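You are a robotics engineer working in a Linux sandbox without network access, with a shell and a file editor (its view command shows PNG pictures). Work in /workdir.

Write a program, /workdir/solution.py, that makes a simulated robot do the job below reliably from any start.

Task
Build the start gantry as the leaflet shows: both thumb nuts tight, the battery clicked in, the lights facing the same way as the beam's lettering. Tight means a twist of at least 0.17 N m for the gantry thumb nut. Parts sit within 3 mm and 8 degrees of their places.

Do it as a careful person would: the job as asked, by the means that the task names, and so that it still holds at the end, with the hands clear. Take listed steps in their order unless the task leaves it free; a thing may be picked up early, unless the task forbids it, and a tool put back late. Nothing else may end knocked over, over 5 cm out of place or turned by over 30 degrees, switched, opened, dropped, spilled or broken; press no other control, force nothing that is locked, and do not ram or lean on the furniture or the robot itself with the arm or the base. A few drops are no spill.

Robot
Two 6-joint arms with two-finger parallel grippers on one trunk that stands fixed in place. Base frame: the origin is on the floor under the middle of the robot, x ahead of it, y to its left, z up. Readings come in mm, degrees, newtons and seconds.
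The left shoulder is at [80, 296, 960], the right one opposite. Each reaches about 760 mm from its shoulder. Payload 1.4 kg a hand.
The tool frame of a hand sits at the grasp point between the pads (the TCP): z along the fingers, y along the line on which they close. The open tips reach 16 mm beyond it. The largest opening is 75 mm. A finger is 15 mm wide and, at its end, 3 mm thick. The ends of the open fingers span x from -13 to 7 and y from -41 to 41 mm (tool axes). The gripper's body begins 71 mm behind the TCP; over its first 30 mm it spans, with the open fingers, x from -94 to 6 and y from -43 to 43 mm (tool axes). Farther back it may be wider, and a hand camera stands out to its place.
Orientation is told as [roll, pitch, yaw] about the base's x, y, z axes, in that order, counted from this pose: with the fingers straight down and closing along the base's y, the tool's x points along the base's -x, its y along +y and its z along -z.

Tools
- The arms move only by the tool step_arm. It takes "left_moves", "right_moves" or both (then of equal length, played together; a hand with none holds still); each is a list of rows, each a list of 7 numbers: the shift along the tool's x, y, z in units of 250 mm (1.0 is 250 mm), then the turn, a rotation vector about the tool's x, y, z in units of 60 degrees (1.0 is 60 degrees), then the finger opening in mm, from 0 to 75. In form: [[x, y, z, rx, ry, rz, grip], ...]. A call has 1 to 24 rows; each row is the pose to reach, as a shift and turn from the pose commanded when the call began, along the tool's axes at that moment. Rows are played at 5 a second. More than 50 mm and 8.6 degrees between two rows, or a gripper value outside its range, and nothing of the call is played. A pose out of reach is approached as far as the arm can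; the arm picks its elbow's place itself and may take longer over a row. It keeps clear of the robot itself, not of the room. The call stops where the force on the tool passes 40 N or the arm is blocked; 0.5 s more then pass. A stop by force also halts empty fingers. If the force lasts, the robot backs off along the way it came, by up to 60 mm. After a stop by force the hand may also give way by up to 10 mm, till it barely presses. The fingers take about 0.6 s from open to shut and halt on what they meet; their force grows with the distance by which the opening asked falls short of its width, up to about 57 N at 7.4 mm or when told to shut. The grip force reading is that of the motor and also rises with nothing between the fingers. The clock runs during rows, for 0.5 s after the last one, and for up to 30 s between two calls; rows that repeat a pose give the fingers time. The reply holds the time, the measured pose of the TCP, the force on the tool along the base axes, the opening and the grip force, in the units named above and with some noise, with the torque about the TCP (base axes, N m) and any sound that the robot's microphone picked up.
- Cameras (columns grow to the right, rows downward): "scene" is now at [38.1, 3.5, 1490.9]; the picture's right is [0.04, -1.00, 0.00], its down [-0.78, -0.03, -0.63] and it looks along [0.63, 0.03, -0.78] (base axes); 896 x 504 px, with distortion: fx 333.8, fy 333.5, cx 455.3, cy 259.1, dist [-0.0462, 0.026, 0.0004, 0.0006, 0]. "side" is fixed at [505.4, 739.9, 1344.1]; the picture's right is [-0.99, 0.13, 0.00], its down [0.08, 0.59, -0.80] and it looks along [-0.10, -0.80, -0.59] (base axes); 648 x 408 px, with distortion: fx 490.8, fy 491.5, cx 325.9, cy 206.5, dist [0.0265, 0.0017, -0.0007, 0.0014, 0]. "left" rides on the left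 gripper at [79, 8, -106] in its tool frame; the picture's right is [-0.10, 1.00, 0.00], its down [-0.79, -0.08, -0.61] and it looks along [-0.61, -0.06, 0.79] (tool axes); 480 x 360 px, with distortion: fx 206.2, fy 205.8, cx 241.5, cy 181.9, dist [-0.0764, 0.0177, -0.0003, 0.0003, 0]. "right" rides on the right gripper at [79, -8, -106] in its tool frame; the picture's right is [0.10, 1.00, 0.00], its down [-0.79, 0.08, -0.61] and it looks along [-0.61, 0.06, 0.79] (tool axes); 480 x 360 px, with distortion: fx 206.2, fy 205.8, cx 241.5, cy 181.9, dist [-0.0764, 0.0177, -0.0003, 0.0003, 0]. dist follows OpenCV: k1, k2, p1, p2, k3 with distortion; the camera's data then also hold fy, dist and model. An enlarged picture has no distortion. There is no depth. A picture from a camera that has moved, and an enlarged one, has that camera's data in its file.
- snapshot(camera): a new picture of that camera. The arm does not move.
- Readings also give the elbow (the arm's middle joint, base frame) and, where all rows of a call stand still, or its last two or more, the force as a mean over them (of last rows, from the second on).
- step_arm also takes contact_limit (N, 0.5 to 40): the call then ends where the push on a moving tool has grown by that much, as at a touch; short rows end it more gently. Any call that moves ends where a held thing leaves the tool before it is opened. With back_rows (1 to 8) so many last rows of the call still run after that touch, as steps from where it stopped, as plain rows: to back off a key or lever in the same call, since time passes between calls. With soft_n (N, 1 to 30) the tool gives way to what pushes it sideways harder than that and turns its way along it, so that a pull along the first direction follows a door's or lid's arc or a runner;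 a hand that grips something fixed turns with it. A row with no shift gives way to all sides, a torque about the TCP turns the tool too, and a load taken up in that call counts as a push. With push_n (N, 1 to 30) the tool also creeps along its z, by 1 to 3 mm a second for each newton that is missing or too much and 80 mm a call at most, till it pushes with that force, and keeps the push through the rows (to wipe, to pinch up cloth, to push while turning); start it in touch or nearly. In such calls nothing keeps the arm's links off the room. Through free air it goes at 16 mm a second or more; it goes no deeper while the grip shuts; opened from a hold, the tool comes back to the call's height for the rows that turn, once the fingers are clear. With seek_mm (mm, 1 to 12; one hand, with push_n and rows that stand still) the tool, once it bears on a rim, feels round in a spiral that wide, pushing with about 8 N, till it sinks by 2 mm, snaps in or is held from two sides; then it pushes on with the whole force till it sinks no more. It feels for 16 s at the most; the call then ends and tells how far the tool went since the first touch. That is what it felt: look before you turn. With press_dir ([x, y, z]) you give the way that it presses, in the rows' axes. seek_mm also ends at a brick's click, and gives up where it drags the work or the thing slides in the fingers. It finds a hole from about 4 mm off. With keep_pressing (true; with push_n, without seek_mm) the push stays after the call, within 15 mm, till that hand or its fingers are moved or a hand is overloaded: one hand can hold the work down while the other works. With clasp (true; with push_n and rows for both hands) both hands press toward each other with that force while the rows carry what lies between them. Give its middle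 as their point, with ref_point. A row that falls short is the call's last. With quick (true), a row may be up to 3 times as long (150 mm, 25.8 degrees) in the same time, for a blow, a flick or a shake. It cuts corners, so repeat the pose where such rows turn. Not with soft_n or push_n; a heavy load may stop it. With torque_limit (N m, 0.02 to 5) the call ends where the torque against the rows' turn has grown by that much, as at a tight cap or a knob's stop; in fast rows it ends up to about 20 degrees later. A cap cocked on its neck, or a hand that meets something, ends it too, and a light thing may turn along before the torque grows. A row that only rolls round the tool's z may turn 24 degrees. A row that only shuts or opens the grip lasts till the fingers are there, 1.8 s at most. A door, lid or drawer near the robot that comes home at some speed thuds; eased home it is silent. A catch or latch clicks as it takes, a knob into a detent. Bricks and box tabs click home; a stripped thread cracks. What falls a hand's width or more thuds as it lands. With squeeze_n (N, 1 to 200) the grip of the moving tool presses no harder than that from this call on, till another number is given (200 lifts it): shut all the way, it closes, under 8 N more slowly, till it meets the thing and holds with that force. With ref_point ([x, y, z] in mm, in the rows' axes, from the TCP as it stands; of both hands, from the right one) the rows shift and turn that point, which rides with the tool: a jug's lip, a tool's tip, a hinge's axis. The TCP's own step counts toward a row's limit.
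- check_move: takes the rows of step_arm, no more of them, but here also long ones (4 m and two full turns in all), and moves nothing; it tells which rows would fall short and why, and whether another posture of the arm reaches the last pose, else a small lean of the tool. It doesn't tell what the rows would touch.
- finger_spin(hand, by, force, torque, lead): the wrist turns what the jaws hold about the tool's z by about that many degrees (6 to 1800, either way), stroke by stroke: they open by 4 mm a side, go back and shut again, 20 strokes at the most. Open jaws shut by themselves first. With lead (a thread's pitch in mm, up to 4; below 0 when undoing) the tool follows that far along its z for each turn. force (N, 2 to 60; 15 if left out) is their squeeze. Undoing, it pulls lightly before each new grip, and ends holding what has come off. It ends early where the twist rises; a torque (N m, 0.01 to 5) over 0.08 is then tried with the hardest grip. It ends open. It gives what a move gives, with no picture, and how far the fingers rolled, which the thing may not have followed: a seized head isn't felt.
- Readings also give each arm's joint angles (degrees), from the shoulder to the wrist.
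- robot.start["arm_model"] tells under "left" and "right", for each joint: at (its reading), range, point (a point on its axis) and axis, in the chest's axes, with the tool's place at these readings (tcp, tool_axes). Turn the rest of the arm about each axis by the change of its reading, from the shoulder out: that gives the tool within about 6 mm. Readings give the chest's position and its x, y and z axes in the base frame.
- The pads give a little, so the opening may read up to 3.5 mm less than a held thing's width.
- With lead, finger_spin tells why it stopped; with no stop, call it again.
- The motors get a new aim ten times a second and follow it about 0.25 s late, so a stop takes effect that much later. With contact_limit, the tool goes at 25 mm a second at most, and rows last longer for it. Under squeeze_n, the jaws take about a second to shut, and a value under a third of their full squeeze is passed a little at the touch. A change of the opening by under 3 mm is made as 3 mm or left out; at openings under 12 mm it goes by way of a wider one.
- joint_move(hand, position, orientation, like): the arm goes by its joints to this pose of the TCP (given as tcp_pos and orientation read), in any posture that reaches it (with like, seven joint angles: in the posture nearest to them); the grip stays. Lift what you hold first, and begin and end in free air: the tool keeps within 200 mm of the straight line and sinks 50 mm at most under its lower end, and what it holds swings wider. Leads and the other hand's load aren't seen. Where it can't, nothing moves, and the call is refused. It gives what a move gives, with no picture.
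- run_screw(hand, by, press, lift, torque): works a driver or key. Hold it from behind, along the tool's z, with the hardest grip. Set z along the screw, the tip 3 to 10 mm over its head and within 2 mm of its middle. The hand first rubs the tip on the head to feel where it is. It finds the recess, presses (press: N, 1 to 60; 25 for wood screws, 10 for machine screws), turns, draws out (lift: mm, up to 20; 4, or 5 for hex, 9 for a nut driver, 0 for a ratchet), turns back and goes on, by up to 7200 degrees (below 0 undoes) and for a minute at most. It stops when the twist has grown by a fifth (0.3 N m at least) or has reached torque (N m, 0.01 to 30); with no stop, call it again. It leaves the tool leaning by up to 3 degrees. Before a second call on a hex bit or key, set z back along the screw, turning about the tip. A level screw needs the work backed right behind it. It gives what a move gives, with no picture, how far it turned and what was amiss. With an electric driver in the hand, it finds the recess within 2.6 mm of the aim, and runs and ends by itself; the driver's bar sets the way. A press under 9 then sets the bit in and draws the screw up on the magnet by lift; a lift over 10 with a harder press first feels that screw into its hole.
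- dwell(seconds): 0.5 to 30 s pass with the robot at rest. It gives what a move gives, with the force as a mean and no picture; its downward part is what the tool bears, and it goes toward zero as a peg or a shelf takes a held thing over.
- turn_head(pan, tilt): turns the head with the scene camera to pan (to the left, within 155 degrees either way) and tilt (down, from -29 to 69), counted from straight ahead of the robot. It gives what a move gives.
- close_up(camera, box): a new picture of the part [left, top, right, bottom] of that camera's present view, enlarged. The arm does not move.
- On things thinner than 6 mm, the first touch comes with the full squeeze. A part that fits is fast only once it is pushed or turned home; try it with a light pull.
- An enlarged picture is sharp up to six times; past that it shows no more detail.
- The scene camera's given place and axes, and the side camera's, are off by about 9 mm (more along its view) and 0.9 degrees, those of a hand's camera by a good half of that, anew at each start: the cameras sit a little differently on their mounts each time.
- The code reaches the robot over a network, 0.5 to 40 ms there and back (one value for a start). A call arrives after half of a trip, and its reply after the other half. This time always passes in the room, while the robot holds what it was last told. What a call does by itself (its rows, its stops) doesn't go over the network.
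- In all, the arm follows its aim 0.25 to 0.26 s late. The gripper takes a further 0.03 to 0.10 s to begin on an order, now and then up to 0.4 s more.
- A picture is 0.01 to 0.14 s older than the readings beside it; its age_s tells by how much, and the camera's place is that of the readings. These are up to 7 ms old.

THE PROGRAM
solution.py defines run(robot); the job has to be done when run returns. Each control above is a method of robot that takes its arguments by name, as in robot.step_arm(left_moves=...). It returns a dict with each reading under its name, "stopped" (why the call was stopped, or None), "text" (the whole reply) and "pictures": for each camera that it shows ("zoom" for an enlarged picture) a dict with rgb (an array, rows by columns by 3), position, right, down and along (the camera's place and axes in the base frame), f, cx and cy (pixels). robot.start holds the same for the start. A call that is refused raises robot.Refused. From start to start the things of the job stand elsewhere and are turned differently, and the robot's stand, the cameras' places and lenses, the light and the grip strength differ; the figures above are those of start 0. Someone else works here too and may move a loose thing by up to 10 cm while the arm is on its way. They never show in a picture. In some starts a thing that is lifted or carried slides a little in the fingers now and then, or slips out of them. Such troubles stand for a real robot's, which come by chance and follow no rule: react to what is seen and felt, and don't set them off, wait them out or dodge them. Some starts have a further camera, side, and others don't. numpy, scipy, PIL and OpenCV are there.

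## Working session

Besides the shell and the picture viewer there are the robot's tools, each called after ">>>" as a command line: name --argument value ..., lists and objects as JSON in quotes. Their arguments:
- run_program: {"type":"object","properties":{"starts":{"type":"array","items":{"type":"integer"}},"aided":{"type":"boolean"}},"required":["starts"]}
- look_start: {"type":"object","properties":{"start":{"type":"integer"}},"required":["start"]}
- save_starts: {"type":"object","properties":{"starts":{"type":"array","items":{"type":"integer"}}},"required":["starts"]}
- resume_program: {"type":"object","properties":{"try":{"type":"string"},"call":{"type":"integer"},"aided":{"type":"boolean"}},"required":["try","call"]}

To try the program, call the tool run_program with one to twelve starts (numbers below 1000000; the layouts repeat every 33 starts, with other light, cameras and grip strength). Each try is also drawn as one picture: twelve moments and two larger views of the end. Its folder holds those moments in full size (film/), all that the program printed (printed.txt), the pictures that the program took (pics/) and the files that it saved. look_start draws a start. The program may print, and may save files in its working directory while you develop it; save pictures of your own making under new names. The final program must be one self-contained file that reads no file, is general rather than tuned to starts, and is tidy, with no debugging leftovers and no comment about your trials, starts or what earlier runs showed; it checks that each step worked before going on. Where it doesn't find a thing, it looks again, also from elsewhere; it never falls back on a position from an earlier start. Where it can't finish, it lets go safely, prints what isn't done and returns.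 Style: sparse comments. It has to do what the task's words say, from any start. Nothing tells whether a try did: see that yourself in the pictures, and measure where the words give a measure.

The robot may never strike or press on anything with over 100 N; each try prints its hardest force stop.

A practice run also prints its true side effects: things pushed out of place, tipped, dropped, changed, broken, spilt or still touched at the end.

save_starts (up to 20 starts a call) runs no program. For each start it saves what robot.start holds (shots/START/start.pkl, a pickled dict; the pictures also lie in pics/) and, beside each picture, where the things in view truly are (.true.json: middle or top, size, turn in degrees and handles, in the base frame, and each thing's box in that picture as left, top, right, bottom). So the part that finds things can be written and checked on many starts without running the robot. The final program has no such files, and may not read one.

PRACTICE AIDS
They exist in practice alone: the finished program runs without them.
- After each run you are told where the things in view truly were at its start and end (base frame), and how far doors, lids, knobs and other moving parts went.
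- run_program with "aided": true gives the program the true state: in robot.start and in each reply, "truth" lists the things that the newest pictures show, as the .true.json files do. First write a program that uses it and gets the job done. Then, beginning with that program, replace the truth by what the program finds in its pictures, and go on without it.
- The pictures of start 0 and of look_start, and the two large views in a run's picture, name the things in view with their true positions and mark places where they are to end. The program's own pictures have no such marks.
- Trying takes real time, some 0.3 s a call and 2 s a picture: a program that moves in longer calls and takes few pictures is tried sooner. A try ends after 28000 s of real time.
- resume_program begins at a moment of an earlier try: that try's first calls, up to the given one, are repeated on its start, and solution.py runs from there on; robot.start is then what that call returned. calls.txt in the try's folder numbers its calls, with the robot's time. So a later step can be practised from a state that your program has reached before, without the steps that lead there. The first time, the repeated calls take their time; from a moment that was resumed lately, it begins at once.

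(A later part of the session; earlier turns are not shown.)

```bash
cd /workdir && ls && wc -l src/*.py
```

```text
build.py
cap.py
ck.py
dev.py
dump.py
ed.py
exp
k0.py
ld.py
lg.sh
mock.py
mont.py
mt.py
pics
replay.py
runs
setd.py
shots
solution.py
src
st.py
start0
t1.py
t10.py
t11.py
t12.py
t13.py
t14.py
t15.py
t16.py
t17.py
t18.py
t19.py
t2.py
t20.py
t21.py
t22.py
t23.py
t3.py
t4.py
t5.py
t6.py
t7.py
t8.py
t9.py
v
   193 src/a_geom.py
   268 src/b_shapes.py
   275 src/c_vision.py
   142 src/d_belief.py
   227 src/e_arm.py
   317 src/f_eyes.py
   267 src/g_plan.py
   317 src/h_job.py
   520 src/i_build.py
  2526 total
```

```bash
cd /workdir && cat src/i_build.py
```

```text
# ---------------------------------------------------------------- building

# A part's parent, the poses that fill its place there, how high above them it begins to enter and by which points,
# and its play once it sits.
Seat = collections.namedtuple('Seat', 'parent poses entry tips play')
NUT_SEAT, THREAD_TOP, NUT_WIDTH = PLATE + TOWER + BEAM, 149.0, 25.2
NUT_GRASP = tf((0, 0, 19.5), ry(math.pi))
NUT_TORQUE, CONTACTS = 0.38, 2.5
RODS = (-ROD_X, ROD_X)
CARRY_HEIGHTS = (14, 28, 42, 58)


def all_seats():
    """The seats in the leaflet's order."""
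    def at(xs, z, twins=spins(1)):
        return np.vstack([tf((x, 0, z)) @ twins for x in xs])

    middle, snug = np.zeros((1, 3)), variance((0.3, 0.3, 0.3), (1, 1, 2))
    seats = {'tower ' + n: Seat('base', at(RODS, PLATE, spins(4)), ROD_TOP - PLATE, middle, snug) for n in '12'}
    seats['beam'] = Seat('base', at([0], PLATE + TOWER, spins(2)), ROD_TOP - PLATE - TOWER, np.outer(RODS, EX),
                         variance((0.4, 0.4, 0.2), (0.2, 0.05, 0.15)))
    for n in '12':
        seats['nut ' + n] = Seat('base', at(RODS, THREAD_TOP, spins(24)), ROD_TOP - THREAD_TOP, middle, snug)
    seats['battery'] = Seat('beam', at([BATTERY_X], BEAM + CONTACTS, spins(2)), 7 - CONTACTS, middle, snug)
    for colour in ('red', 'green', 'yellow'):
        seats[colour + ' light'] = Seat('beam', at([LIGHT_X[colour]], BEAM - PEG), PEG, middle, snug)
    seats['flag'] = Seat('beam', at([FLAG_X], BEAM - PEG), PEG, middle, snug)
    return seats


def rod_thing():
    shape = Shape(1e3, 1e3)
    shape.prism(ring(3, 8), 0, ROD_TOP, ANY)
    return Thing(shape.done(), ANY, (0, 0, 0), 1, [], [(1, (-3, -2, 100), (3, 2, 158), [(0, 0, 140)])], spins(24))


def stretch(sites):
    """How far the farther rod stands from the shoulder on its side."""
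    rods = sites[:, None, :2, 3] + sites[:, None, :2, 0] * np.array(RODS)[:, None]
    return np.linalg.norm(rods[..., None, :] - [shoulder(hand)[:2] for hand in SIDE], axis=-1).min(2).max(1)


class Builder(Hands):
    """Builds the gantry step by step."""

    def __init__(self, robot):
        super().__init__(robot)
        self.seats, self.fitted, self.done, self.site = all_seats(), {}, [], None

    def persist(self, step, *args):
        """Repeats a step after mishaps and changes, till it works or they have been too many."""
        patience, shaken = 12.0, False
        while True:
            try:
                if shaken:
                    self.recover()
                return step(*args)
            except Trouble as trouble:
                self.note(f'TROUBLE {trouble}')  #D
                patience, shaken = patience - (0.7 if isinstance(trouble, Changed) else 2), True
                if patience < 0:
                    raise

    def get_ready(self):
        for hand, arm in self.arms.items():
            arm.follow([PARKED[hand]])
        self.eyes.face_table()
        self.eyes.find_table(self.eyes.overview())
        self.survey()
        if 'base' in self.missing():
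            raise Trouble('the base was not found')
        for hand in SIDE:
            self.calibrate(hand)
        self.search(self.seats)

    def free_seats(self, name):
        taken = [S[:3, 3] for other, S in self.fitted.items() if other[:-1] == name[:-1]]
        return np.array([S for S in self.seats[name].poses if all(np.linalg.norm(S[:3, 3] - p) > 50 for p in taken)])

    # ------------------------------------------------------------ a place to build on

    def sweep(self, site, height):
        """The poses that the base passes on its way to a site."""
        start = self.pose('base')
        return [('base', raised(nudged(start, gap(site, start) * k), height)) for k in np.linspace(0, 1, 5)]

    def choose_site(self):
        """Where the base should stand for the wrists to turn both nuts; the fewer things in the way, the better."""
        if self.pose('base')[1, 0] < 0:
            self.belief.relabel('base', spins(2)[1])
        start = self.pose('base')
        sites = np.array([start] + [tf((x, y, TABLE), rz(yaw * RAD)) for x in range(340, 451, 10)
                                    for y in range(-70, 71, 10) for yaw in range(75, 106, 5)])
        far = stretch(sites)
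        cost = (np.maximum(far - 390, 0) / 15 + 50 * (far > 420) + abs(sites[:, 0, 0]) * 6 + np.maximum(380 - sites[:, 0, 3], 0) / 20
                + np.linalg.norm(sites[:, :2, 3] - start[:2, 3], axis=1) / 100)
        cost[1:] += 2.5 + 100 * (self.elbow_room('base', sites[1:], []) < 8)
        for name, T in self.layout('base'):
            P = (apply(T, self.balls[name][:, :3]) - sites[1:, None, :3, 3]) @ sites[1:, :3, :3]
            spare = (block_distance(P, tf(), np.array([150, 35, 150])) - self.balls[name][:, 3]).min(1)
            cost[1:] += (spare < 18) * (100 if name in SCENERY else 2.5) + 0.5 * np.exp(-spare.clip(0) / 40)
        self.note(f'site {sites[cost.argmin(), :2, 3]} {heading(sites[cost.argmin()]) / RAD:.0f} cost {cost.min():.1f} from {start[:2, 3]}')  #D
        return sites[cost.argmin()]

    def outlook(self, name):
        """The layout as it will be when this part's turn comes, and the poses that the part then has to reach."""
        poses, names = {'base': self.site}, list(self.seats)
        for earlier in names[:names.index(name)]:
            poses[earlier] = poses[self.seats[earlier].parent] @ self.seats[earlier].poses[-(earlier[-1] == '2')]
        goals = poses[self.seats[name].parent] @ self.seats[name].poses
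        if name[-1] in '12':
            poses.pop(name[:-1] + '1', None)
        return list(poses.items()) + self.layout('base', *names[:names.index(name) + 1]), goals

    def route_for(self, name, layout, goals, now=None, keep_off=()):
        return plan(self.worlds(layout), self.things[name], self.grasps[name], self.pose(name), goals,
                    self.seats[name].entry + 20, lambda: self.rests(name, layout + list(keep_off)),
                    now and self.worlds(now))

    def clear_site(self):
        """Moves the parts that lie in the base's way, or that could not be fetched once the gantry stands."""
        moving = np.linalg.norm(gap(self.site, self.pose('base'))) > 3
        way = self.sweep(self.site, CARRY_HEIGHTS[-1]) + [('base', self.site)] if moving else []
        waiting = [name for name in self.seats if name in self.eyes.known]
        for _ in range(3):
            for name in list(waiting):
                layout, goals = self.outlook(name)
                blocking = way and self.elbow_room(name, self.pose(name)[None], way, False)[0] < 12
                later = None if blocking else self.route_for(name, layout, goals)
                if later and later.cost < 12:
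                    waiting.remove(name)
                    continue
                now = self.layout(name)
                move = self.route_for(name, layout + now, goals, now, way)
                if move and (not later or move.cost < later.cost + 2):
                    self.note(f'== staging {name} blocking {blocking} later {later and later.cost} {move.hand} {move.cost:.1f} to {move.stop[:3, 3]}')  #D
                    self.transfer(name, move)
                    waiting.remove(name)
        self.note(f'waiting {waiting}')  #D

    def transfer(self, name, move):
        self.pick(name, move)
        self.lift(move.hand, name)
        self.put_down(name, move.hand, move.stop)

    def lift(self, hand, name):
        self.arms[hand].line(raised(self.arms[hand].pose, 28), speed=10)
        self.check_hold(hand, name)

    def carry_base(self):
        """Takes the base to the site, with a hand at the top of each rod."""
        start, rod = self.pose('base'), rod_thing()
        height = next((h for h in CARRY_HEIGHTS if all(
            self.elbow_room(name, T[None], self.sweep(self.site, h), False)[0] > 9 for name, T in self.layout('base', 'leaflet'))), CARRY_HEIGHTS[-1])
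        grasps, worlds = Grasps(rod), self.worlds(self.layout('base'))
        for hand in SIDE:
            self.park(hand)
        for hand, side in SIDE.items():
            twins = tf((ROD_X * side, 0, 0)) @ rod.twins
            cost = grasps.costs + sum(grasps.table(worlds[hand], T @ twins, height + 5) for T in (start, self.site))
            cost += 3 * np.maximum((start @ twins[:, None] @ grasps.poses)[..., 1, 2] * side, 0)
            if np.isinf(cost.min()):
                raise Trouble(f'the {hand} hand finds no hold on the base')
            twin, grasp = np.unravel_index(cost.argmin(), cost.shape)
            self.approach(hand, 'base', twins[twin] @ grasps.poses[grasp], 22)
        for hand in SIDE:
            self.shut(hand, 'base', 6)
        start = self.pose('base')
        holds, weight = {hand: inv(start) @ arm.pose for hand, arm in self.arms.items()}, dict.fromkeys(SIDE, 4.0)

        def go(a, b, speed):
            n = math.ceil(max(np.linalg.norm(gap(b, a) * (1, 1, 1, 0, 0, 150)) / speed, 1))
            poses = np.array([nudged(a, gap(b, a) * (k + 1) / n) for k in range(n)])
            play({arm: arm.commands(arm.path(poses @ holds[hand]), weight[hand]) for hand, arm in self.arms.items()})
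            sag = {hand: (b @ holds[hand] - arm.pose)[2, 3] for hand, arm in self.arms.items()}
            self.note(f'carry sag {sag} weight {weight} off {gap(self.arms["left"].pose, b @ holds["left"]) / SC}')  #D
            if min(arm.width for arm in self.arms.values()) < 3:
                raise Trouble('the base has slipped')
            return sag

        try:
            here = start
            for k in range(4):
                sag = go(here, raised(start, height + k), 5)
                here = raised(start, height + k)
                if max(sag.values()) < 4:
                    break
                weight = {hand: np.clip(weight[hand] + sag[hand] / 3.5, 0, 10) for hand in SIDE}
            go(here, raised(self.site, height), 14)
            go(raised(self.site, height), raised(self.site, -3), 4)
        finally:
            self.set_base_down(holds)

    def set_base_down(self, holds):
        for force in (3, 5, 0):
            play({arm: ([arm.read + arm.strain(-force * EZ)] * 3, None) for arm in self.arms.values()})
        poses = [arm.pose @ inv(holds[hand]) for hand, arm in self.arms.items()]
        rods = [apply(T, (ROD_X * side, 0, ROD_TOP)) for T, side in zip(poses, SIDE.values())]
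        along = rods[0] - rods[1]
        self.belief.put('base', None, tf(np.r_[np.mean(rods, axis=0)[:2], TABLE], rz(math.atan2(along[1], along[0]))),
                        variance((3, 3, 0.3), (0.2, 0.2, 1.2)))
        for arm in self.arms.values():
            arm.fingers(22)
        for hand in SIDE:
            self.withdraw(hand)
            self.look(hand, 'base')
        self.note(f'base off site {gap(self.pose("base"), self.site) / SC}')  #D

    def make_room(self):
        self.free_hands()
        self.search(self.seats)
        self.site = self.choose_site() if self.site is None else self.site
        self.clear_site()
        if np.linalg.norm(gap(self.site, self.pose('base')) * (1, 1, 1, 0, 0, ROD_X)) > 10:
            self.search(self.seats)
            if any(self.elbow_room(name, self.pose(name)[None], [('base', self.site)], False)[0] < 6 for name in self.loose()):
                self.site = None
                raise Changed('the place for the base is not clear')
            self.carry_base()

    def free_hands(self, but=None):
        for hand in SIDE:
            if self.held(hand) not in (None, but):
                self.put_down(self.held(hand), hand)

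    # ------------------------------------------------------------ fitting the parts

    def mount(self, name):
        """Fetches a part, by way of the table where it needs another grasp, and fits it."""
        seat = self.seats[name]
        self.free_hands(name)
        for _ in range(5):
            hand = self.belief.parent[name] if name in self.eyes.known else None
            if hand in SIDE:
                seats = self.free_seats(name)
                costs = self.fitness(hand, name, self.pose(seat.parent) @ seats, seat.entry + 20)
                if np.isfinite(costs.min()):
                    return self.insert(name, hand, seats[costs.argmin()])
                self.put_down(name, hand)
            self.survey()
            if name not in self.eyes.known:
                self.search([name])
            if name not in self.eyes.known:
                raise Trouble(f'the {name} was not found')
            move = self.route_for(name, self.layout(name), self.pose(seat.parent) @ self.free_seats(name))
            if move is None:
                raise Trouble(f'no way was found to bring the {name} to its place')
            self.note(f'== {name}: {move.hand} cost {move.cost:.1f} tilt {math.acos(-(self.pose(name) @ move.twin @ self.grasps[name].poses[move.grasp])[2, 2]) / RAD:.0f} stop {None if move.stop is None else move.stop[:3, 3]}')  #D
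            self.pick(name, move)
            self.lift(move.hand, name)
            if move.stop is not None:
                self.put_down(name, move.hand, move.stop)
        raise Trouble(f'the {name} was not brought into a fit grasp')

    def offset(self, name, S):
        """How a part lies against a seat, in the parent's axes."""
        return gap(inv(self.pose(self.seats[name].parent)) @ self.pose(name), S)

    def jostle(self):
        self.belief.loosen('base', variance((1, 1, 0.02), (0.02, 0.02, 0.4)))

    def tool(self, name, S, height):
        """The pose of the tool that holds a part so high over its seat."""
        return raised(self.pose(self.seats[name].parent) @ S, height) @ inv(self.belief.local[name])

    def mouths(self, name, S):
        seat = self.seats[name]
        return apply(raised(self.pose(seat.parent) @ S, seat.entry), seat.tips)

    def watch(self, cameras, name, S):
        """Measures a part and its parent together, close up where they meet. Returns whether a camera saw both."""
        eyes, parent, both = self.eyes, self.seats[name].parent, False
        for camera in cameras:
            close = eyes.picture(camera, np.vstack([eyes.corners(name), self.mouths(name, S)]),
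                                 6 + 2 * eyes.spread(camera, name))
            found = eyes.measure([eyes.picture(camera, eyes.corners(parent), 6), close], parent)
            both |= bool(eyes.measure([close], name) and found)
        return both

    def post_witness(self, hand, name, S):
        """Brings the other hand's camera to where it sees from the side what this hand's sees only in depth."""
        arm, other, seat = self.arms[hand], OTHER[hand], self.seats[name]
        mouths, tool = self.mouths(name, S), self.tool(name, S, seat.entry + 3)
        point, (q, low) = mouths.mean(0), arm.path([tool, self.tool(name, S, 0)])
        options = np.array(self.viewpoints(other, point, 240 + 0.4 * np.ptp(mouths[:, 1]), 25, (0.1, 0.7)))
        if len(options):
            options = options[World(self.eyes, other, [], low).clearance(options, self.arms[other].width) > 20]
        if not len(options):
            return [hand + ' camera', SCENE]
        eyes = (fk(other, options) @ tf(MOUNT))[:, :3, 3]
        merit = np.linalg.norm(np.cross(unit(eyes - point), unit(apply(tool, MOUNT) - point)), axis=1)
        merit -= np.linspace(0, 0.15, len(options))
        for shape, T in [(Balls(hand, q, arm.width), tf()), (self.eyes.shape(hand), tool)] + [
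                (self.things[thing].shape, T) for thing, T in self.layout(seat.parent)]:
            for spot in point + np.outer((3, 12), EZ):
                merit -= 0.4 * shape.hides(apply(inv(T), eyes), apply(inv(T), spot))
        self.note(f'witness merit {merit.max():.2f} of {len(options)} from {eyes[merit.argmax()] - point}')  #D
        self.travel(other, options[merit.argmax()])
        self.look(other, 'base', 0.68)
        return [hand + ' camera', other + ' camera']

    def line_up(self, hand, name, S, cameras, aside):
        """Holds a part just over its mouth, so that the shoulder alone would lower it in."""
        arm, entry = self.arms[hand], self.seats[name].entry
        arm.line(self.tool(name, S, entry + 5), speed=8)
        for k in range(4):
            if not self.watch(cameras, name, S) and not self.watch([SCENE], name, S):
                raise Trouble(f'the {name} was not seen over its place')
            tip = self.belief.local[name][:3, 3]
            way = arm.arc(tip)
            if arm.settle(tf(3 * way + aside) @ self.tool(name, S, entry), tip, 0.3 + 0.05 * k, 1.3, 1.2,
                          0.25 if name == 'beam' else 1.2, way=way):
                break
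        self.note(f'aligned {k} {self.offset(name, S) / SC} way {way[:2]} sd {np.sqrt(np.diag(self.belief.doubt(self.seats[name].parent, name))) / SC}')  #D

    def within(self, name, S, height):
        """Whether a part is in line with its seat, and lower over it than that."""
        off = self.offset(name, S)
        return off[2] < height and np.linalg.norm(off[:2]) < 4

    def enter(self, hand, name, S, cameras):
        """Lowers a part into its mouth, and rubs it about if it bears on the rim. Returns whether it is in."""
        arm, entry, tip = self.arms[hand], self.seats[name].entry, self.belief.local[name][:3, 3]
        inside = entry - min(5, entry / 2)
        arm.sink(12, tip)
        self.note(f'sunk {self.offset(name, S) / SC}')  #D
        if not self.within(name, S, inside):
            arm.wiggle(tip, 1.5, 4)
            self.note(f'wiggled {self.offset(name, S) / SC}')  #D
        self.jostle()
        self.watch(cameras, name, S)
        self.note(f'seen {self.offset(name, S) / SC}')  #D
        return self.within(name, S, inside)

    def run_home(self, hand, name, S, cameras):
        """Takes a part that has entered all the way down. Returns whether it got there."""
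        arm, tip = self.arms[hand], self.belief.local[name][:3, 3]
        for level in (90, 14, 0):
            if level < self.offset(name, S)[2] - 8:
                arm.line(self.tool(name, S, level), speed=8)
                self.jostle()
                self.watch(cameras, name, S)
                self.note(f'lowered {self.offset(name, S) / SC}')  #D
        for again in range(3):
            if again:
                arm.wiggle(tip, 1.5, 6)
            arm.press(8, tip)
            self.jostle()
            self.watch(cameras, name, S)
            self.note(f'pressed {self.offset(name, S) / SC}')  #D
            if self.within(name, S, 1.2):
                return True
        return False

    def insert(self, name, hand, S):
        arm, seat = self.arms[hand], self.seats[name]
        self.park(OTHER[hand])
        self.travel(hand, arm.path([self.tool(name, S, seat.entry + 20)])[0])
        self.check_hold(hand, name)
        self.look(hand, seat.parent)
        cameras = self.post_witness(hand, name, S)
        for attempt in range(6):
            self.line_up(hand, name, S, cameras, rz(2.4 * attempt) @ EX * 0.7 * (attempt > 1))
            if self.enter(hand, name, S, cameras) and self.run_home(hand, name, S, cameras):
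                break
            arm.relax()
        else:
            raise Trouble(f'the {name} did not go in')
        arm.relax()
        self.jostle()
        self.release(hand, name, seat.parent)
        self.fitted[name] = S
        self.confirm(name, cameras)

    def confirm(self, name, cameras=()):
        """Makes sure that a fitted part sits in its seat, from these cameras or else from wherever it shows."""
        seat, S = self.seats[name], self.fitted[name]
        self.belief.put(name, seat.parent, S, variance((1, 1, 2), (2, 2, 3)))
        seen = self.watch(cameras, name, S) or self.watch([SCENE], name, S)
        for hand in sorted(SIDE, key=lambda hand: -SIDE[hand] * self.pose(name)[1, 3]) if not seen else ():
            self.park(OTHER[hand])
            for q in self.viewpoints(hand, self.eyes.corners(name).mean(0), 220, 25, (0.3, 0.9))[:9:4]:
                if not seen:
                    self.travel(hand, q)
                    seen = self.watch([hand + ' camera'], name, S)
        off = self.offset(name, S)
        self.note(f'seated {seen} {off / SC}')  #D
        if seen and self.within(name, S, 2.5) and np.linalg.norm(off[3:5]) < 6 * RAD:
            return self.belief.put(name, seat.parent, S, seat.play)
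        del self.fitted[name]
        self.belief.hand_over(name, None)
        if not seen:
            self.eyes.known.remove(name)
        raise Trouble(f'the {name} does not sit in its place')

    # ------------------------------------------------------------ making parts fast

    def stroke(self, hand, name):
        """The joint angles of the longest clockwise stroke round a nut, and the grasp that begins it."""
        N = tf(self.pose(name)[:3, 3])
        angles = np.arange(360, -361, -7.8) * RAD
        tools = np.array([N @ tf(R=rz(a)) @ NUT_GRASP for a in angles])
        path = self.arms[hand].solve(tools)
        good = room(path) > 0.5
        good[good] = self.world(hand, name).clearance(path[good], NUT_WIDTH + OPENING) > -2 if good.any() else []
        runs = [list(run) for ok, run in itertools.groupby(range(len(path)), lambda k: good[k]) if ok]
        run = max(runs, key=len, default=[])
        return tools[run], path[run]

    def tighten(self, hand, name):
        """Twists a nut harder and harder in a firm grip. Returns whether it stood the torque."""
        arm, turned, torques = self.arms[hand], 0.0, [0.0]
        self.shut(hand, name, NUT_WIDTH)
        for k in range(40):
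            turned += arm.twist(min(0.42 + 0.015 * k, 0.8), 3)
            torques.append(arm.reply[hand + '_moment'][2])
            if min(torques[-2:]) > NUT_TORQUE or turned > (50 if max(torques) > 0.15 else 12):
                break
        self.note(f'twists {np.array(torques)} turned {turned:.1f}')  #D
        arm.relax()
        return min(torques[-2:]) > NUT_TORQUE

    def screw(self, name):
        """Runs a nut down stroke by stroke, in a light grip that would slip at the seat, and then tightens it."""
        hand = max(SIDE, key=lambda hand: len(self.stroke(hand, name)[0]))
        arm, cameras = self.arms[hand], [hand + ' camera']
        S = tf(np.r_[self.fitted[name][:2, 3], NUT_SEAT])
        tools, path = self.stroke(hand, name)
        self.note(f'== screw {name} {hand} stroke {7.8 * len(path)}')  #D
        if len(path) < 6:
            raise Trouble(f'no hand can turn the {name}')
        self.park(OTHER[hand])
        self.approach(hand, name, inv(self.pose(name)) @ tools[2], NUT_WIDTH + OPENING)
        stalled = False
        for _ in range(4000 // len(path) // 7):
            tools, path = self.stroke(hand, name)
            arm.settle(tools[0], across=1.5, up=1.2, tilt=3, yaw=25, tries=2)
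            if stalled and self.tighten(hand, name):
                break
            self.shut(hand, name, NUT_WIDTH, 14)
            commands, way = arm.commands(self.stroke(hand, name)[1][1 + 4 * stalled:], -3)
            try:
                arm.send(commands[:-1], way, torque_limit=0.1)
                stalled = np.linalg.norm(gap(arm.pose, tools[-1])[:2]) > 5
            except Stopped as e:
                self.note(f'stopped {e}'[:70])  #D
                stalled = True
            self.note(f'stroke off {gap(arm.pose, tools[-1]) / SC} lag {(ik(hand, arm.aim) - arm.read)[5] / RAD:.1f} m {arm.reply[hand + "_moment"][2]}')  #D
            arm.fingers(NUT_WIDTH + OPENING)
            self.jostle()
            self.belief.loosen(name, variance((0.1, 0.1, 0.7), (0.2, 0.2, 0)))
            self.wind_back(hand, name)
            self.watch(cameras, name, S)
            self.fitted[name] = raised(S, self.offset(name, S)[2])
            stalled |= self.offset(name, S)[2] < -0.3
            self.note(f'   nut {self.offset(name, S)[:3]} base {self.pose("base")[:2, 3]} {heading(self.pose("base")) / RAD:.1f}')  #D
        else:
            raise Trouble(f'the {name} did not come tight')
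        self.let_go(hand)
        self.fitted[name] = S
        self.confirm(name, cameras)

    def wind_back(self, hand, name):
        arm, path = self.arms[hand], self.stroke(hand, name)[1]
        arm.follow(path[max(np.linalg.norm(path - arm.q, axis=1).argmin() - 1, 0)::-1], 48)

    def click_in(self, name):
        """Takes a part that stands in its socket from above, where the wrist bears least, and presses till it clicks."""
        grasps, options = self.grasps[name], []
        for (hand, world), twin in itertools.product(self.worlds(self.layout(name)).items(), self.things[name].twins):
            T = self.pose(name) @ twin
            cost = grasps.table(world, [T], 10)[0] + grasps.costs
            options += [(cost[g] + abs(jacobian(hand, ik(hand, T @ grasps.poses[g]), T[:3, 3])[2, 3:]).max() / 15,
                         hand, twin @ grasps.poses[g], grasps.widths[g]) for g in np.nonzero(np.isfinite(cost))[0]]
        if not options:
            raise Trouble(f'no hand can press the {name}')
        cost, hand, G, width = min(options, key=lambda option: option[0])
        self.note(f'== click {hand} cost {cost:.1f} tilt {math.acos(-G[2, 2]) / RAD:.0f}')  #D
        arm, S = self.arms[hand], self.fitted[name]
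        self.park(OTHER[hand])
        self.approach(hand, name, G, width + OPENING)
        self.shut(hand, name, width)
        arm.heard, tip = '', apply(inv(arm.pose), self.pose(name)[:3, 3])
        for force in range(10, 40, 4):
            arm.press(force, tip)
            self.note(f'pressed {force} {apply(arm.pose, tip) - self.pose(name)[:3, 3]} {arm.reply[hand + "_contact_force"]}')  #D
            if 'click' in arm.heard:
                break
        arm.relax()
        self.let_go(hand)
        if 'click' not in arm.heard:
            raise Trouble(f'the {name} did not click')
        self.fitted[name] = raised(S, BEAM - S[2, 3])
        self.confirm(name, [hand + ' camera'])

    def let_go(self, hand):
        self.arms[hand].fingers(self.arms[hand].width + OPENING)
        self.jostle()
        self.withdraw(hand)

    def step(self, name):
        if name in self.fitted:
            self.confirm(name)
        else:
            self.mount(name)
        if name.startswith('nut'):
            self.screw(name)
        if name == 'battery':
            self.click_in(name)
        self.done.append(name)

    def build(self):
        self.persist(self.get_ready)
        self.persist(self.make_room)
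        for name in self.seats:
            self.persist(self.step, name)
        for hand in SIDE:
            self.park(hand)
```

```bash
cd /workdir && cat src/a_geom.py src/d_belief.py
```

```text
"""Builds the start gantry: finds the parts, plans grasps and regrasps, and fits each part under the hand's camera."""
import collections
import copy
import functools
import itertools
import math

import cv2
import numpy as np
from scipy.spatial.distance import cdist
from scipy.spatial.transform import Rotation

RAD = math.pi / 180
TABLE = 740.0
SIDE = {'left': 1, 'right': -1}
OTHER = {'left': 'right', 'right': 'left'}
EX, EY, EZ = np.eye(3)


# ---------------------------------------------------------------- frames

def unit(v):
    v = np.asarray(v, float)
    return v / (np.linalg.norm(v, axis=-1, keepdims=True) + 1e-12)


def rx(a):
    c, s = math.cos(a), math.sin(a)
    return np.array([[1, 0, 0], [0, c, -s], [0, s, c]])


def ry(a):
    c, s = math.cos(a), math.sin(a)
    return np.array([[c, 0, s], [0, 1, 0], [-s, 0, c]])


def rz(a):
    c, s = math.cos(a), math.sin(a)
    return np.array([[c, -s, 0], [s, c, 0], [0, 0, 1]])


def tf(p=(0, 0, 0), R=None):
    T = np.eye(4)
    T[:3, 3] = p
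    if R is not None:
        T[:3, :3] = R
    return T


def inv(T):
    return tf(-T[:3, :3].T @ T[:3, 3], T[:3, :3].T)


def apply(T, P):
    return np.asarray(P, float) @ T[:3, :3].T + T[:3, 3]


def rotvec(R):
    return Rotation.from_matrix(R[:3, :3]).as_rotvec()


def turn(v):
    return cv2.Rodrigues(np.asarray(v, float))[0]


def nudged(T, d):
    """T shifted by d[:3] and turned about its own origin by d[3:], both in the outer axes."""
    return tf(T[:3, 3] + d[:3], turn(d[3:6]) @ T[:3, :3])


def gap(A, B):
    """The nudge that takes B to A."""
    return np.r_[A[:3, 3] - B[:3, 3], rotvec(A[:3, :3] @ B[:3, :3].T)]


def lever(arm):
    """Turns a nudge about one point into the same nudge about a point that lies `arm` away."""
    M = np.eye(6)
    M[:3, 3:] = np.cross(arm, np.eye(3))
    return M


def axes(T):
    return np.kron(np.eye(2), T[:3, :3])


def variance(shift, angle):
    """The covariance of a nudge with these standard errors, in mm and degrees."""
    return np.diag(np.r_[np.broadcast_to(shift, 3), np.broadcast_to(angle, 3) * RAD] ** 2)


def raised(T, dz):
    return tf((0, 0, dz)) @ T


def heading(T):
    return math.atan2(T[1, 0], T[0, 0])


def read_pose(reply, hand):
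    R = Rotation.from_euler('xyz', reply[hand + '_orientation'], degrees=True).as_matrix()
    return tf(reply[hand + '_tcp_pos'], R @ np.diag([-1.0, 1, -1]))


def camera_pose(picture):
    U, _, V = np.linalg.svd(np.array([picture['right'], picture['down'], picture['along']], float).T)
    return tf(picture['position'], U @ V)


# ---------------------------------------------------------------- arm kinematics

Q_LOW = np.array([-100, -60, -80, -84, -84, -114]) * RAD
Q_HIGH = np.array([100, 110, 78, 84, 84, 114]) * RAD
CHAIN = (((0, 0, 0), 2), ((20, 0, 0), 1), ((0, 0, 264), 1), ((245, 0, 60), 1), ((74, 0, 0), 2), ((0, 0, 0), 0))
WRIST_TO_TOOL = tf((166.3, 0, -44), ry(90 * RAD))
MASSES = ((1, (0, 0, 132), 1.4), (2, (125, 0, 50), 1.0), (3, (60, 0, 40), 0.5), (4, (30, 0, 0), 0.4),
          (5, (75, 0, -8), 0.75))


def shoulder(hand):
    return np.array([60, 300 * SIDE[hand], 960.0])


def links(hand, q):
    """The frames at the six joints and at the tool, for one set of joint angles or for many."""
    T, frames = tf(shoulder(hand)), []
    for j, (offset, axis) in enumerate(CHAIN):
        A = np.tile(tf(offset), q.shape[:-1] + (1, 1))
        a, b = (axis + 1) % 3, (axis + 2) % 3
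        A[..., a, a] = A[..., b, b] = np.cos(q[..., j])
        A[..., b, a] = np.sin(q[..., j])
        A[..., a, b] = -A[..., b, a]
        T = T @ A
        frames.append(T)
    return frames + [T @ WRIST_TO_TOOL]


def fk(hand, q):
    return links(hand, q)[6]


def joint_lines(frames):
    return np.array([T[:3, a] for T, (_, a) in zip(frames, CHAIN)]), np.array([T[:3, 3] for T in frames[:6]])


def jacobian(hand, q, point=None):
    frames = links(hand, q)
    ways, places = joint_lines(frames)
    return np.vstack([np.cross(ways, (frames[6][:3, 3] if point is None else point) - places).T, ways.T])


def loads(hand, q):
    """The torque of the arm's own weight on each joint, in N m."""
    frames = links(hand, q)
    ways, places = joint_lines(frames)
    torque = np.zeros(6)
    for last, centre, mass in MASSES:
        arm = apply(frames[last], centre) - places
        torque[:last + 1] += (ways[:, 1] * arm[:, 0] - ways[:, 0] * arm[:, 1])[:last + 1] * mass * 9.81e-3
    return torque


def ik(hand, T):
    """Joint angles for one tool pose or for many; not a number where the arm is too short."""
    W = T @ inv(WRIST_TO_TOOL)
    w = W[..., :3, 3] - shoulder(hand)
    q1 = np.arctan2(w[..., 1], w[..., 0])
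    c, s = np.cos(q1)[..., None], np.sin(q1)[..., None]
    ahead, aside = c * W[..., 0, :3] + s * W[..., 1, :3], c * W[..., 1, :3] - s * W[..., 0, :3]
    pitch = np.arctan2(-W[..., 2, 0], ahead[..., 0])
    r = np.hypot(w[..., 0], w[..., 1]) - 20 - 74 * np.cos(pitch)
    z = w[..., 2] + 74 * np.sin(pitch)
    a, b, d = 264, math.hypot(245, 60), np.hypot(r, z)
    with np.errstate(invalid='ignore'):
        q2 = np.arctan2(r, z) - np.arccos((a * a + d * d - b * b) / (2 * a * d))
        q3 = math.pi - np.arccos((a * a + b * b - d * d) / (2 * a * b)) - math.atan2(245, 60)
    return np.stack([q1, q2, q3, pitch - q2 - q3, np.arcsin(aside[..., 0].clip(-1, 1)),
                     np.arctan2(-aside[..., 2], aside[..., 1])], -1)


def room(q):
    """How many degrees the joints keep from the ends of their ranges; below 0 out of reach."""
    return np.nan_to_num(np.minimum(q - Q_LOW, Q_HIGH - q).min(-1) / RAD, nan=-99)


def read_joints(reply, hand):
    """The joint readings, sharpened by the finer reading of the tool's pose."""
    j, s = reply[hand + '_joint angles'], SIDE[hand]
    q = np.array([-s * j[0], j[1], j[3] - 90, j[4], s * (j[5] - 90), -s * j[6]]) * RAD
    w = np.array([10] * 3 + [18 / RAD] * 3)
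    A = np.vstack([jacobian(hand, q) * w[:, None], np.eye(6) * 20 / RAD])
    b = np.r_[gap(read_pose(reply, hand), fk(hand, q)) * w, np.zeros(6)]
    return q + np.linalg.lstsq(A, b, rcond=None)[0]


# ---------------------------------------------------------------- what is believed about the arms and the parts

# Per joint: zero error, give under load, play in the gears, and what is left over at each pose.
JOINT_ERRORS = np.array([[0] * 6, [0, 0.03, 0.18, 0.1, 0.4, 0.3], [-0.16, -0.07, -0.02, -0.05, -0.1, -0.12], [0] * 6]) * RAD
JOINT_DOUBTS = np.array([[1, 1.5, 2, 2.5, 1.5, 2], [0, 0.05, 0.12, 0.2, 0.3, 0.3], [0.03] * 6,
                         [0.06, 0.04, 0.04, 0.06, 0.08, 0.1]]) * RAD


class Belief:
    """A Kalman filter over the joints' errors and a tree of frames: the robot, its cameras and the things."""

    def __init__(self):
        self.cov = np.zeros((0, 0))
        self.slot, self.parent, self.local = {}, {}, {}
        self.errors, self.read, self.play = {}, {}, {}
        self.put('robot', None, tf(), variance((0, 0, 2), (0.05, 0.05, 0)))
        for hand in SIDE:
            self.reset(hand, np.diag(JOINT_DOUBTS.ravel() ** 2))
            self.errors[hand], self.play[hand] = JOINT_ERRORS.copy(), np.zeros(6)

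    def reset(self, name, cov):
        if name not in self.slot:
            self.slot[name] = np.arange(len(cov)) + len(self.cov)
            self.cov = np.pad(self.cov, (0, len(cov)))
        at = self.slot[name]
        self.cov[at], self.cov[:, at] = 0, 0
        self.cov[np.ix_(at, at)] = cov

    def put(self, name, parent, T, cov):
        self.reset(name, cov)
        self.parent[name], self.local[name] = parent, T

    def copy(self):
        return copy.deepcopy((self.cov, self.local, self.errors))

    def restore(self, saved):
        self.cov, self.local, self.errors = copy.deepcopy(saved)

    def loosen(self, name, cov, about=(0, 0, 0)):
        """Allows for an unseen move of a thing, turning about a point of its own."""
        M = lever(-self.local[name][:3, :3] @ about)
        self.cov[np.ix_(self.slot[name], self.slot[name])] += M @ cov @ M.T

    def moved(self, hand, q, last_way=None):
        """Takes new joint readings; `last_way` is the step by which a long move ended."""
        step = q - self.read.get(hand, q)
        self.read[hand] = q
        self.play[hand] = np.clip(self.play[hand] + step / (0.15 * RAD), -1, 1)
        if last_way is not None:
            self.play[hand] = np.where(abs(last_way) > 0.5 * RAD, np.sign(last_way), self.play[hand])
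        keep = np.exp(-abs(step) / (0.4 * RAD))
        zeros, rest = self.slot[hand][:6], self.slot[hand][18:]
        self.errors[hand][3] *= keep
        self.cov[rest] *= keep[:, None]
        self.cov[:, rest] *= keep
        self.cov[rest, rest] += (1 - keep ** 2) * JOINT_DOUBTS[3] ** 2
        self.cov[zeros, zeros] += (0.02 * RAD) ** 2 * abs(step).max()

    def misreading(self, hand, q, play):
        """By how much the joints truly stand beyond their readings there."""
        zero, give, slack, _ = self.errors[hand]
        return zero + give * loads(hand, q) + slack * play

    def joints(self, hand):
        q = self.read[hand]
        return q + self.misreading(hand, q, self.play[hand]) + self.errors[hand][3]

    def frame(self, name):
        """A frame's pose in the room, and how that is nudged by the filter's errors."""
        G = np.zeros((6, len(self.cov)))
        if name is None:
            return tf(), G
        if name in SIDE:
            q, parent = self.joints(name), 'robot'
            factors = np.r_[np.ones(6), loads(name, self.read[name]), self.play[name], np.ones(6)]
            local, own = fk(name, q), np.tile(jacobian(name, q), 4) * factors
        else:
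            parent, local, own = self.parent[name], self.local[name], np.eye(6)
        outer, G = self.frame(parent)
        G = lever(outer[:3, :3] @ local[:3, 3]) @ G
        G[:, self.slot[name]] += axes(outer) @ own
        return outer @ local, G

    def pose(self, name):
        if name in SIDE:
            return self.local['robot'] @ fk(name, self.joints(name))
        return tf() if name is None else self.pose(self.parent[name]) @ self.local[name]

    def between(self, observer, name):
        """A frame's pose in the observer's frame, and how that is nudged by the filter's errors."""
        (C, GC), (T, GT) = self.frame(observer), self.frame(name)
        return inv(C) @ T, axes(C).T @ (GT - lever(T[:3, 3] - C[:3, 3]) @ GC)

    def doubt(self, observer, name):
        """The covariance of a frame's pose against the observer's, in the room's axes."""
        A = axes(self.pose(observer)) @ self.between(observer, name)[1]
        return A @ self.cov @ A.T

    def excuse(self, observer, name, off):
        """Allows for a sighting that is much farther off than expected. Returns the noise to add to it."""
        cov = np.outer(off, off) + np.diag(off ** 2)
        free = np.zeros(6) if name in SIDE else np.ones(6) if self.parent[name] else np.array([1, 1, 0, 0, 0, 1])
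        if free.any():
            A = axes(self.pose(self.parent[name]))
            self.loosen(name, A.T @ (cov * np.outer(free, free)) @ A)
        return cov * np.outer(1 - free, 1 - free)

    def shift(self, change):
        for name, at in self.slot.items():
            if name in SIDE:
                self.errors[name] += change[at].reshape(4, 6)
            else:
                self.local[name] = nudged(self.local[name], change[at])

    def observe(self, observer, name, seen, information):
        """Takes a pose that was measured in the observer's frame and axes."""
        change = np.zeros(len(self.cov))
        for _ in range(2):
            T, A = self.between(observer, name)
            gain = self.cov @ A.T @ np.linalg.solve(np.eye(6) + information @ A @ self.cov @ A.T, information)
            more = gain @ (gap(seen, T) + A @ change) - change
            self.shift(more)
            change += more
        self.cov -= gain @ A @ self.cov
        self.cov = (self.cov + self.cov.T) / 2

    def hand_over(self, name, parent):
        """From now on the thing rides with this parent."""
        T, A = self.between(parent, name)
        F = np.eye(len(self.cov))
        F[self.slot[name]] = A
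        self.cov = F @ self.cov @ F.T
        self.parent[name], self.local[name] = parent, T

    def relabel(self, name, symmetry):
        """Names a thing's pose by another of the poses that look the same."""
        at, M = self.slot[name], lever(self.local[name][:3, :3] @ symmetry[:3, 3])
        self.cov[at] = M @ self.cov[at]
        self.cov[:, at] = self.cov[:, at] @ M.T
        self.local[name] = self.local[name] @ symmetry
```

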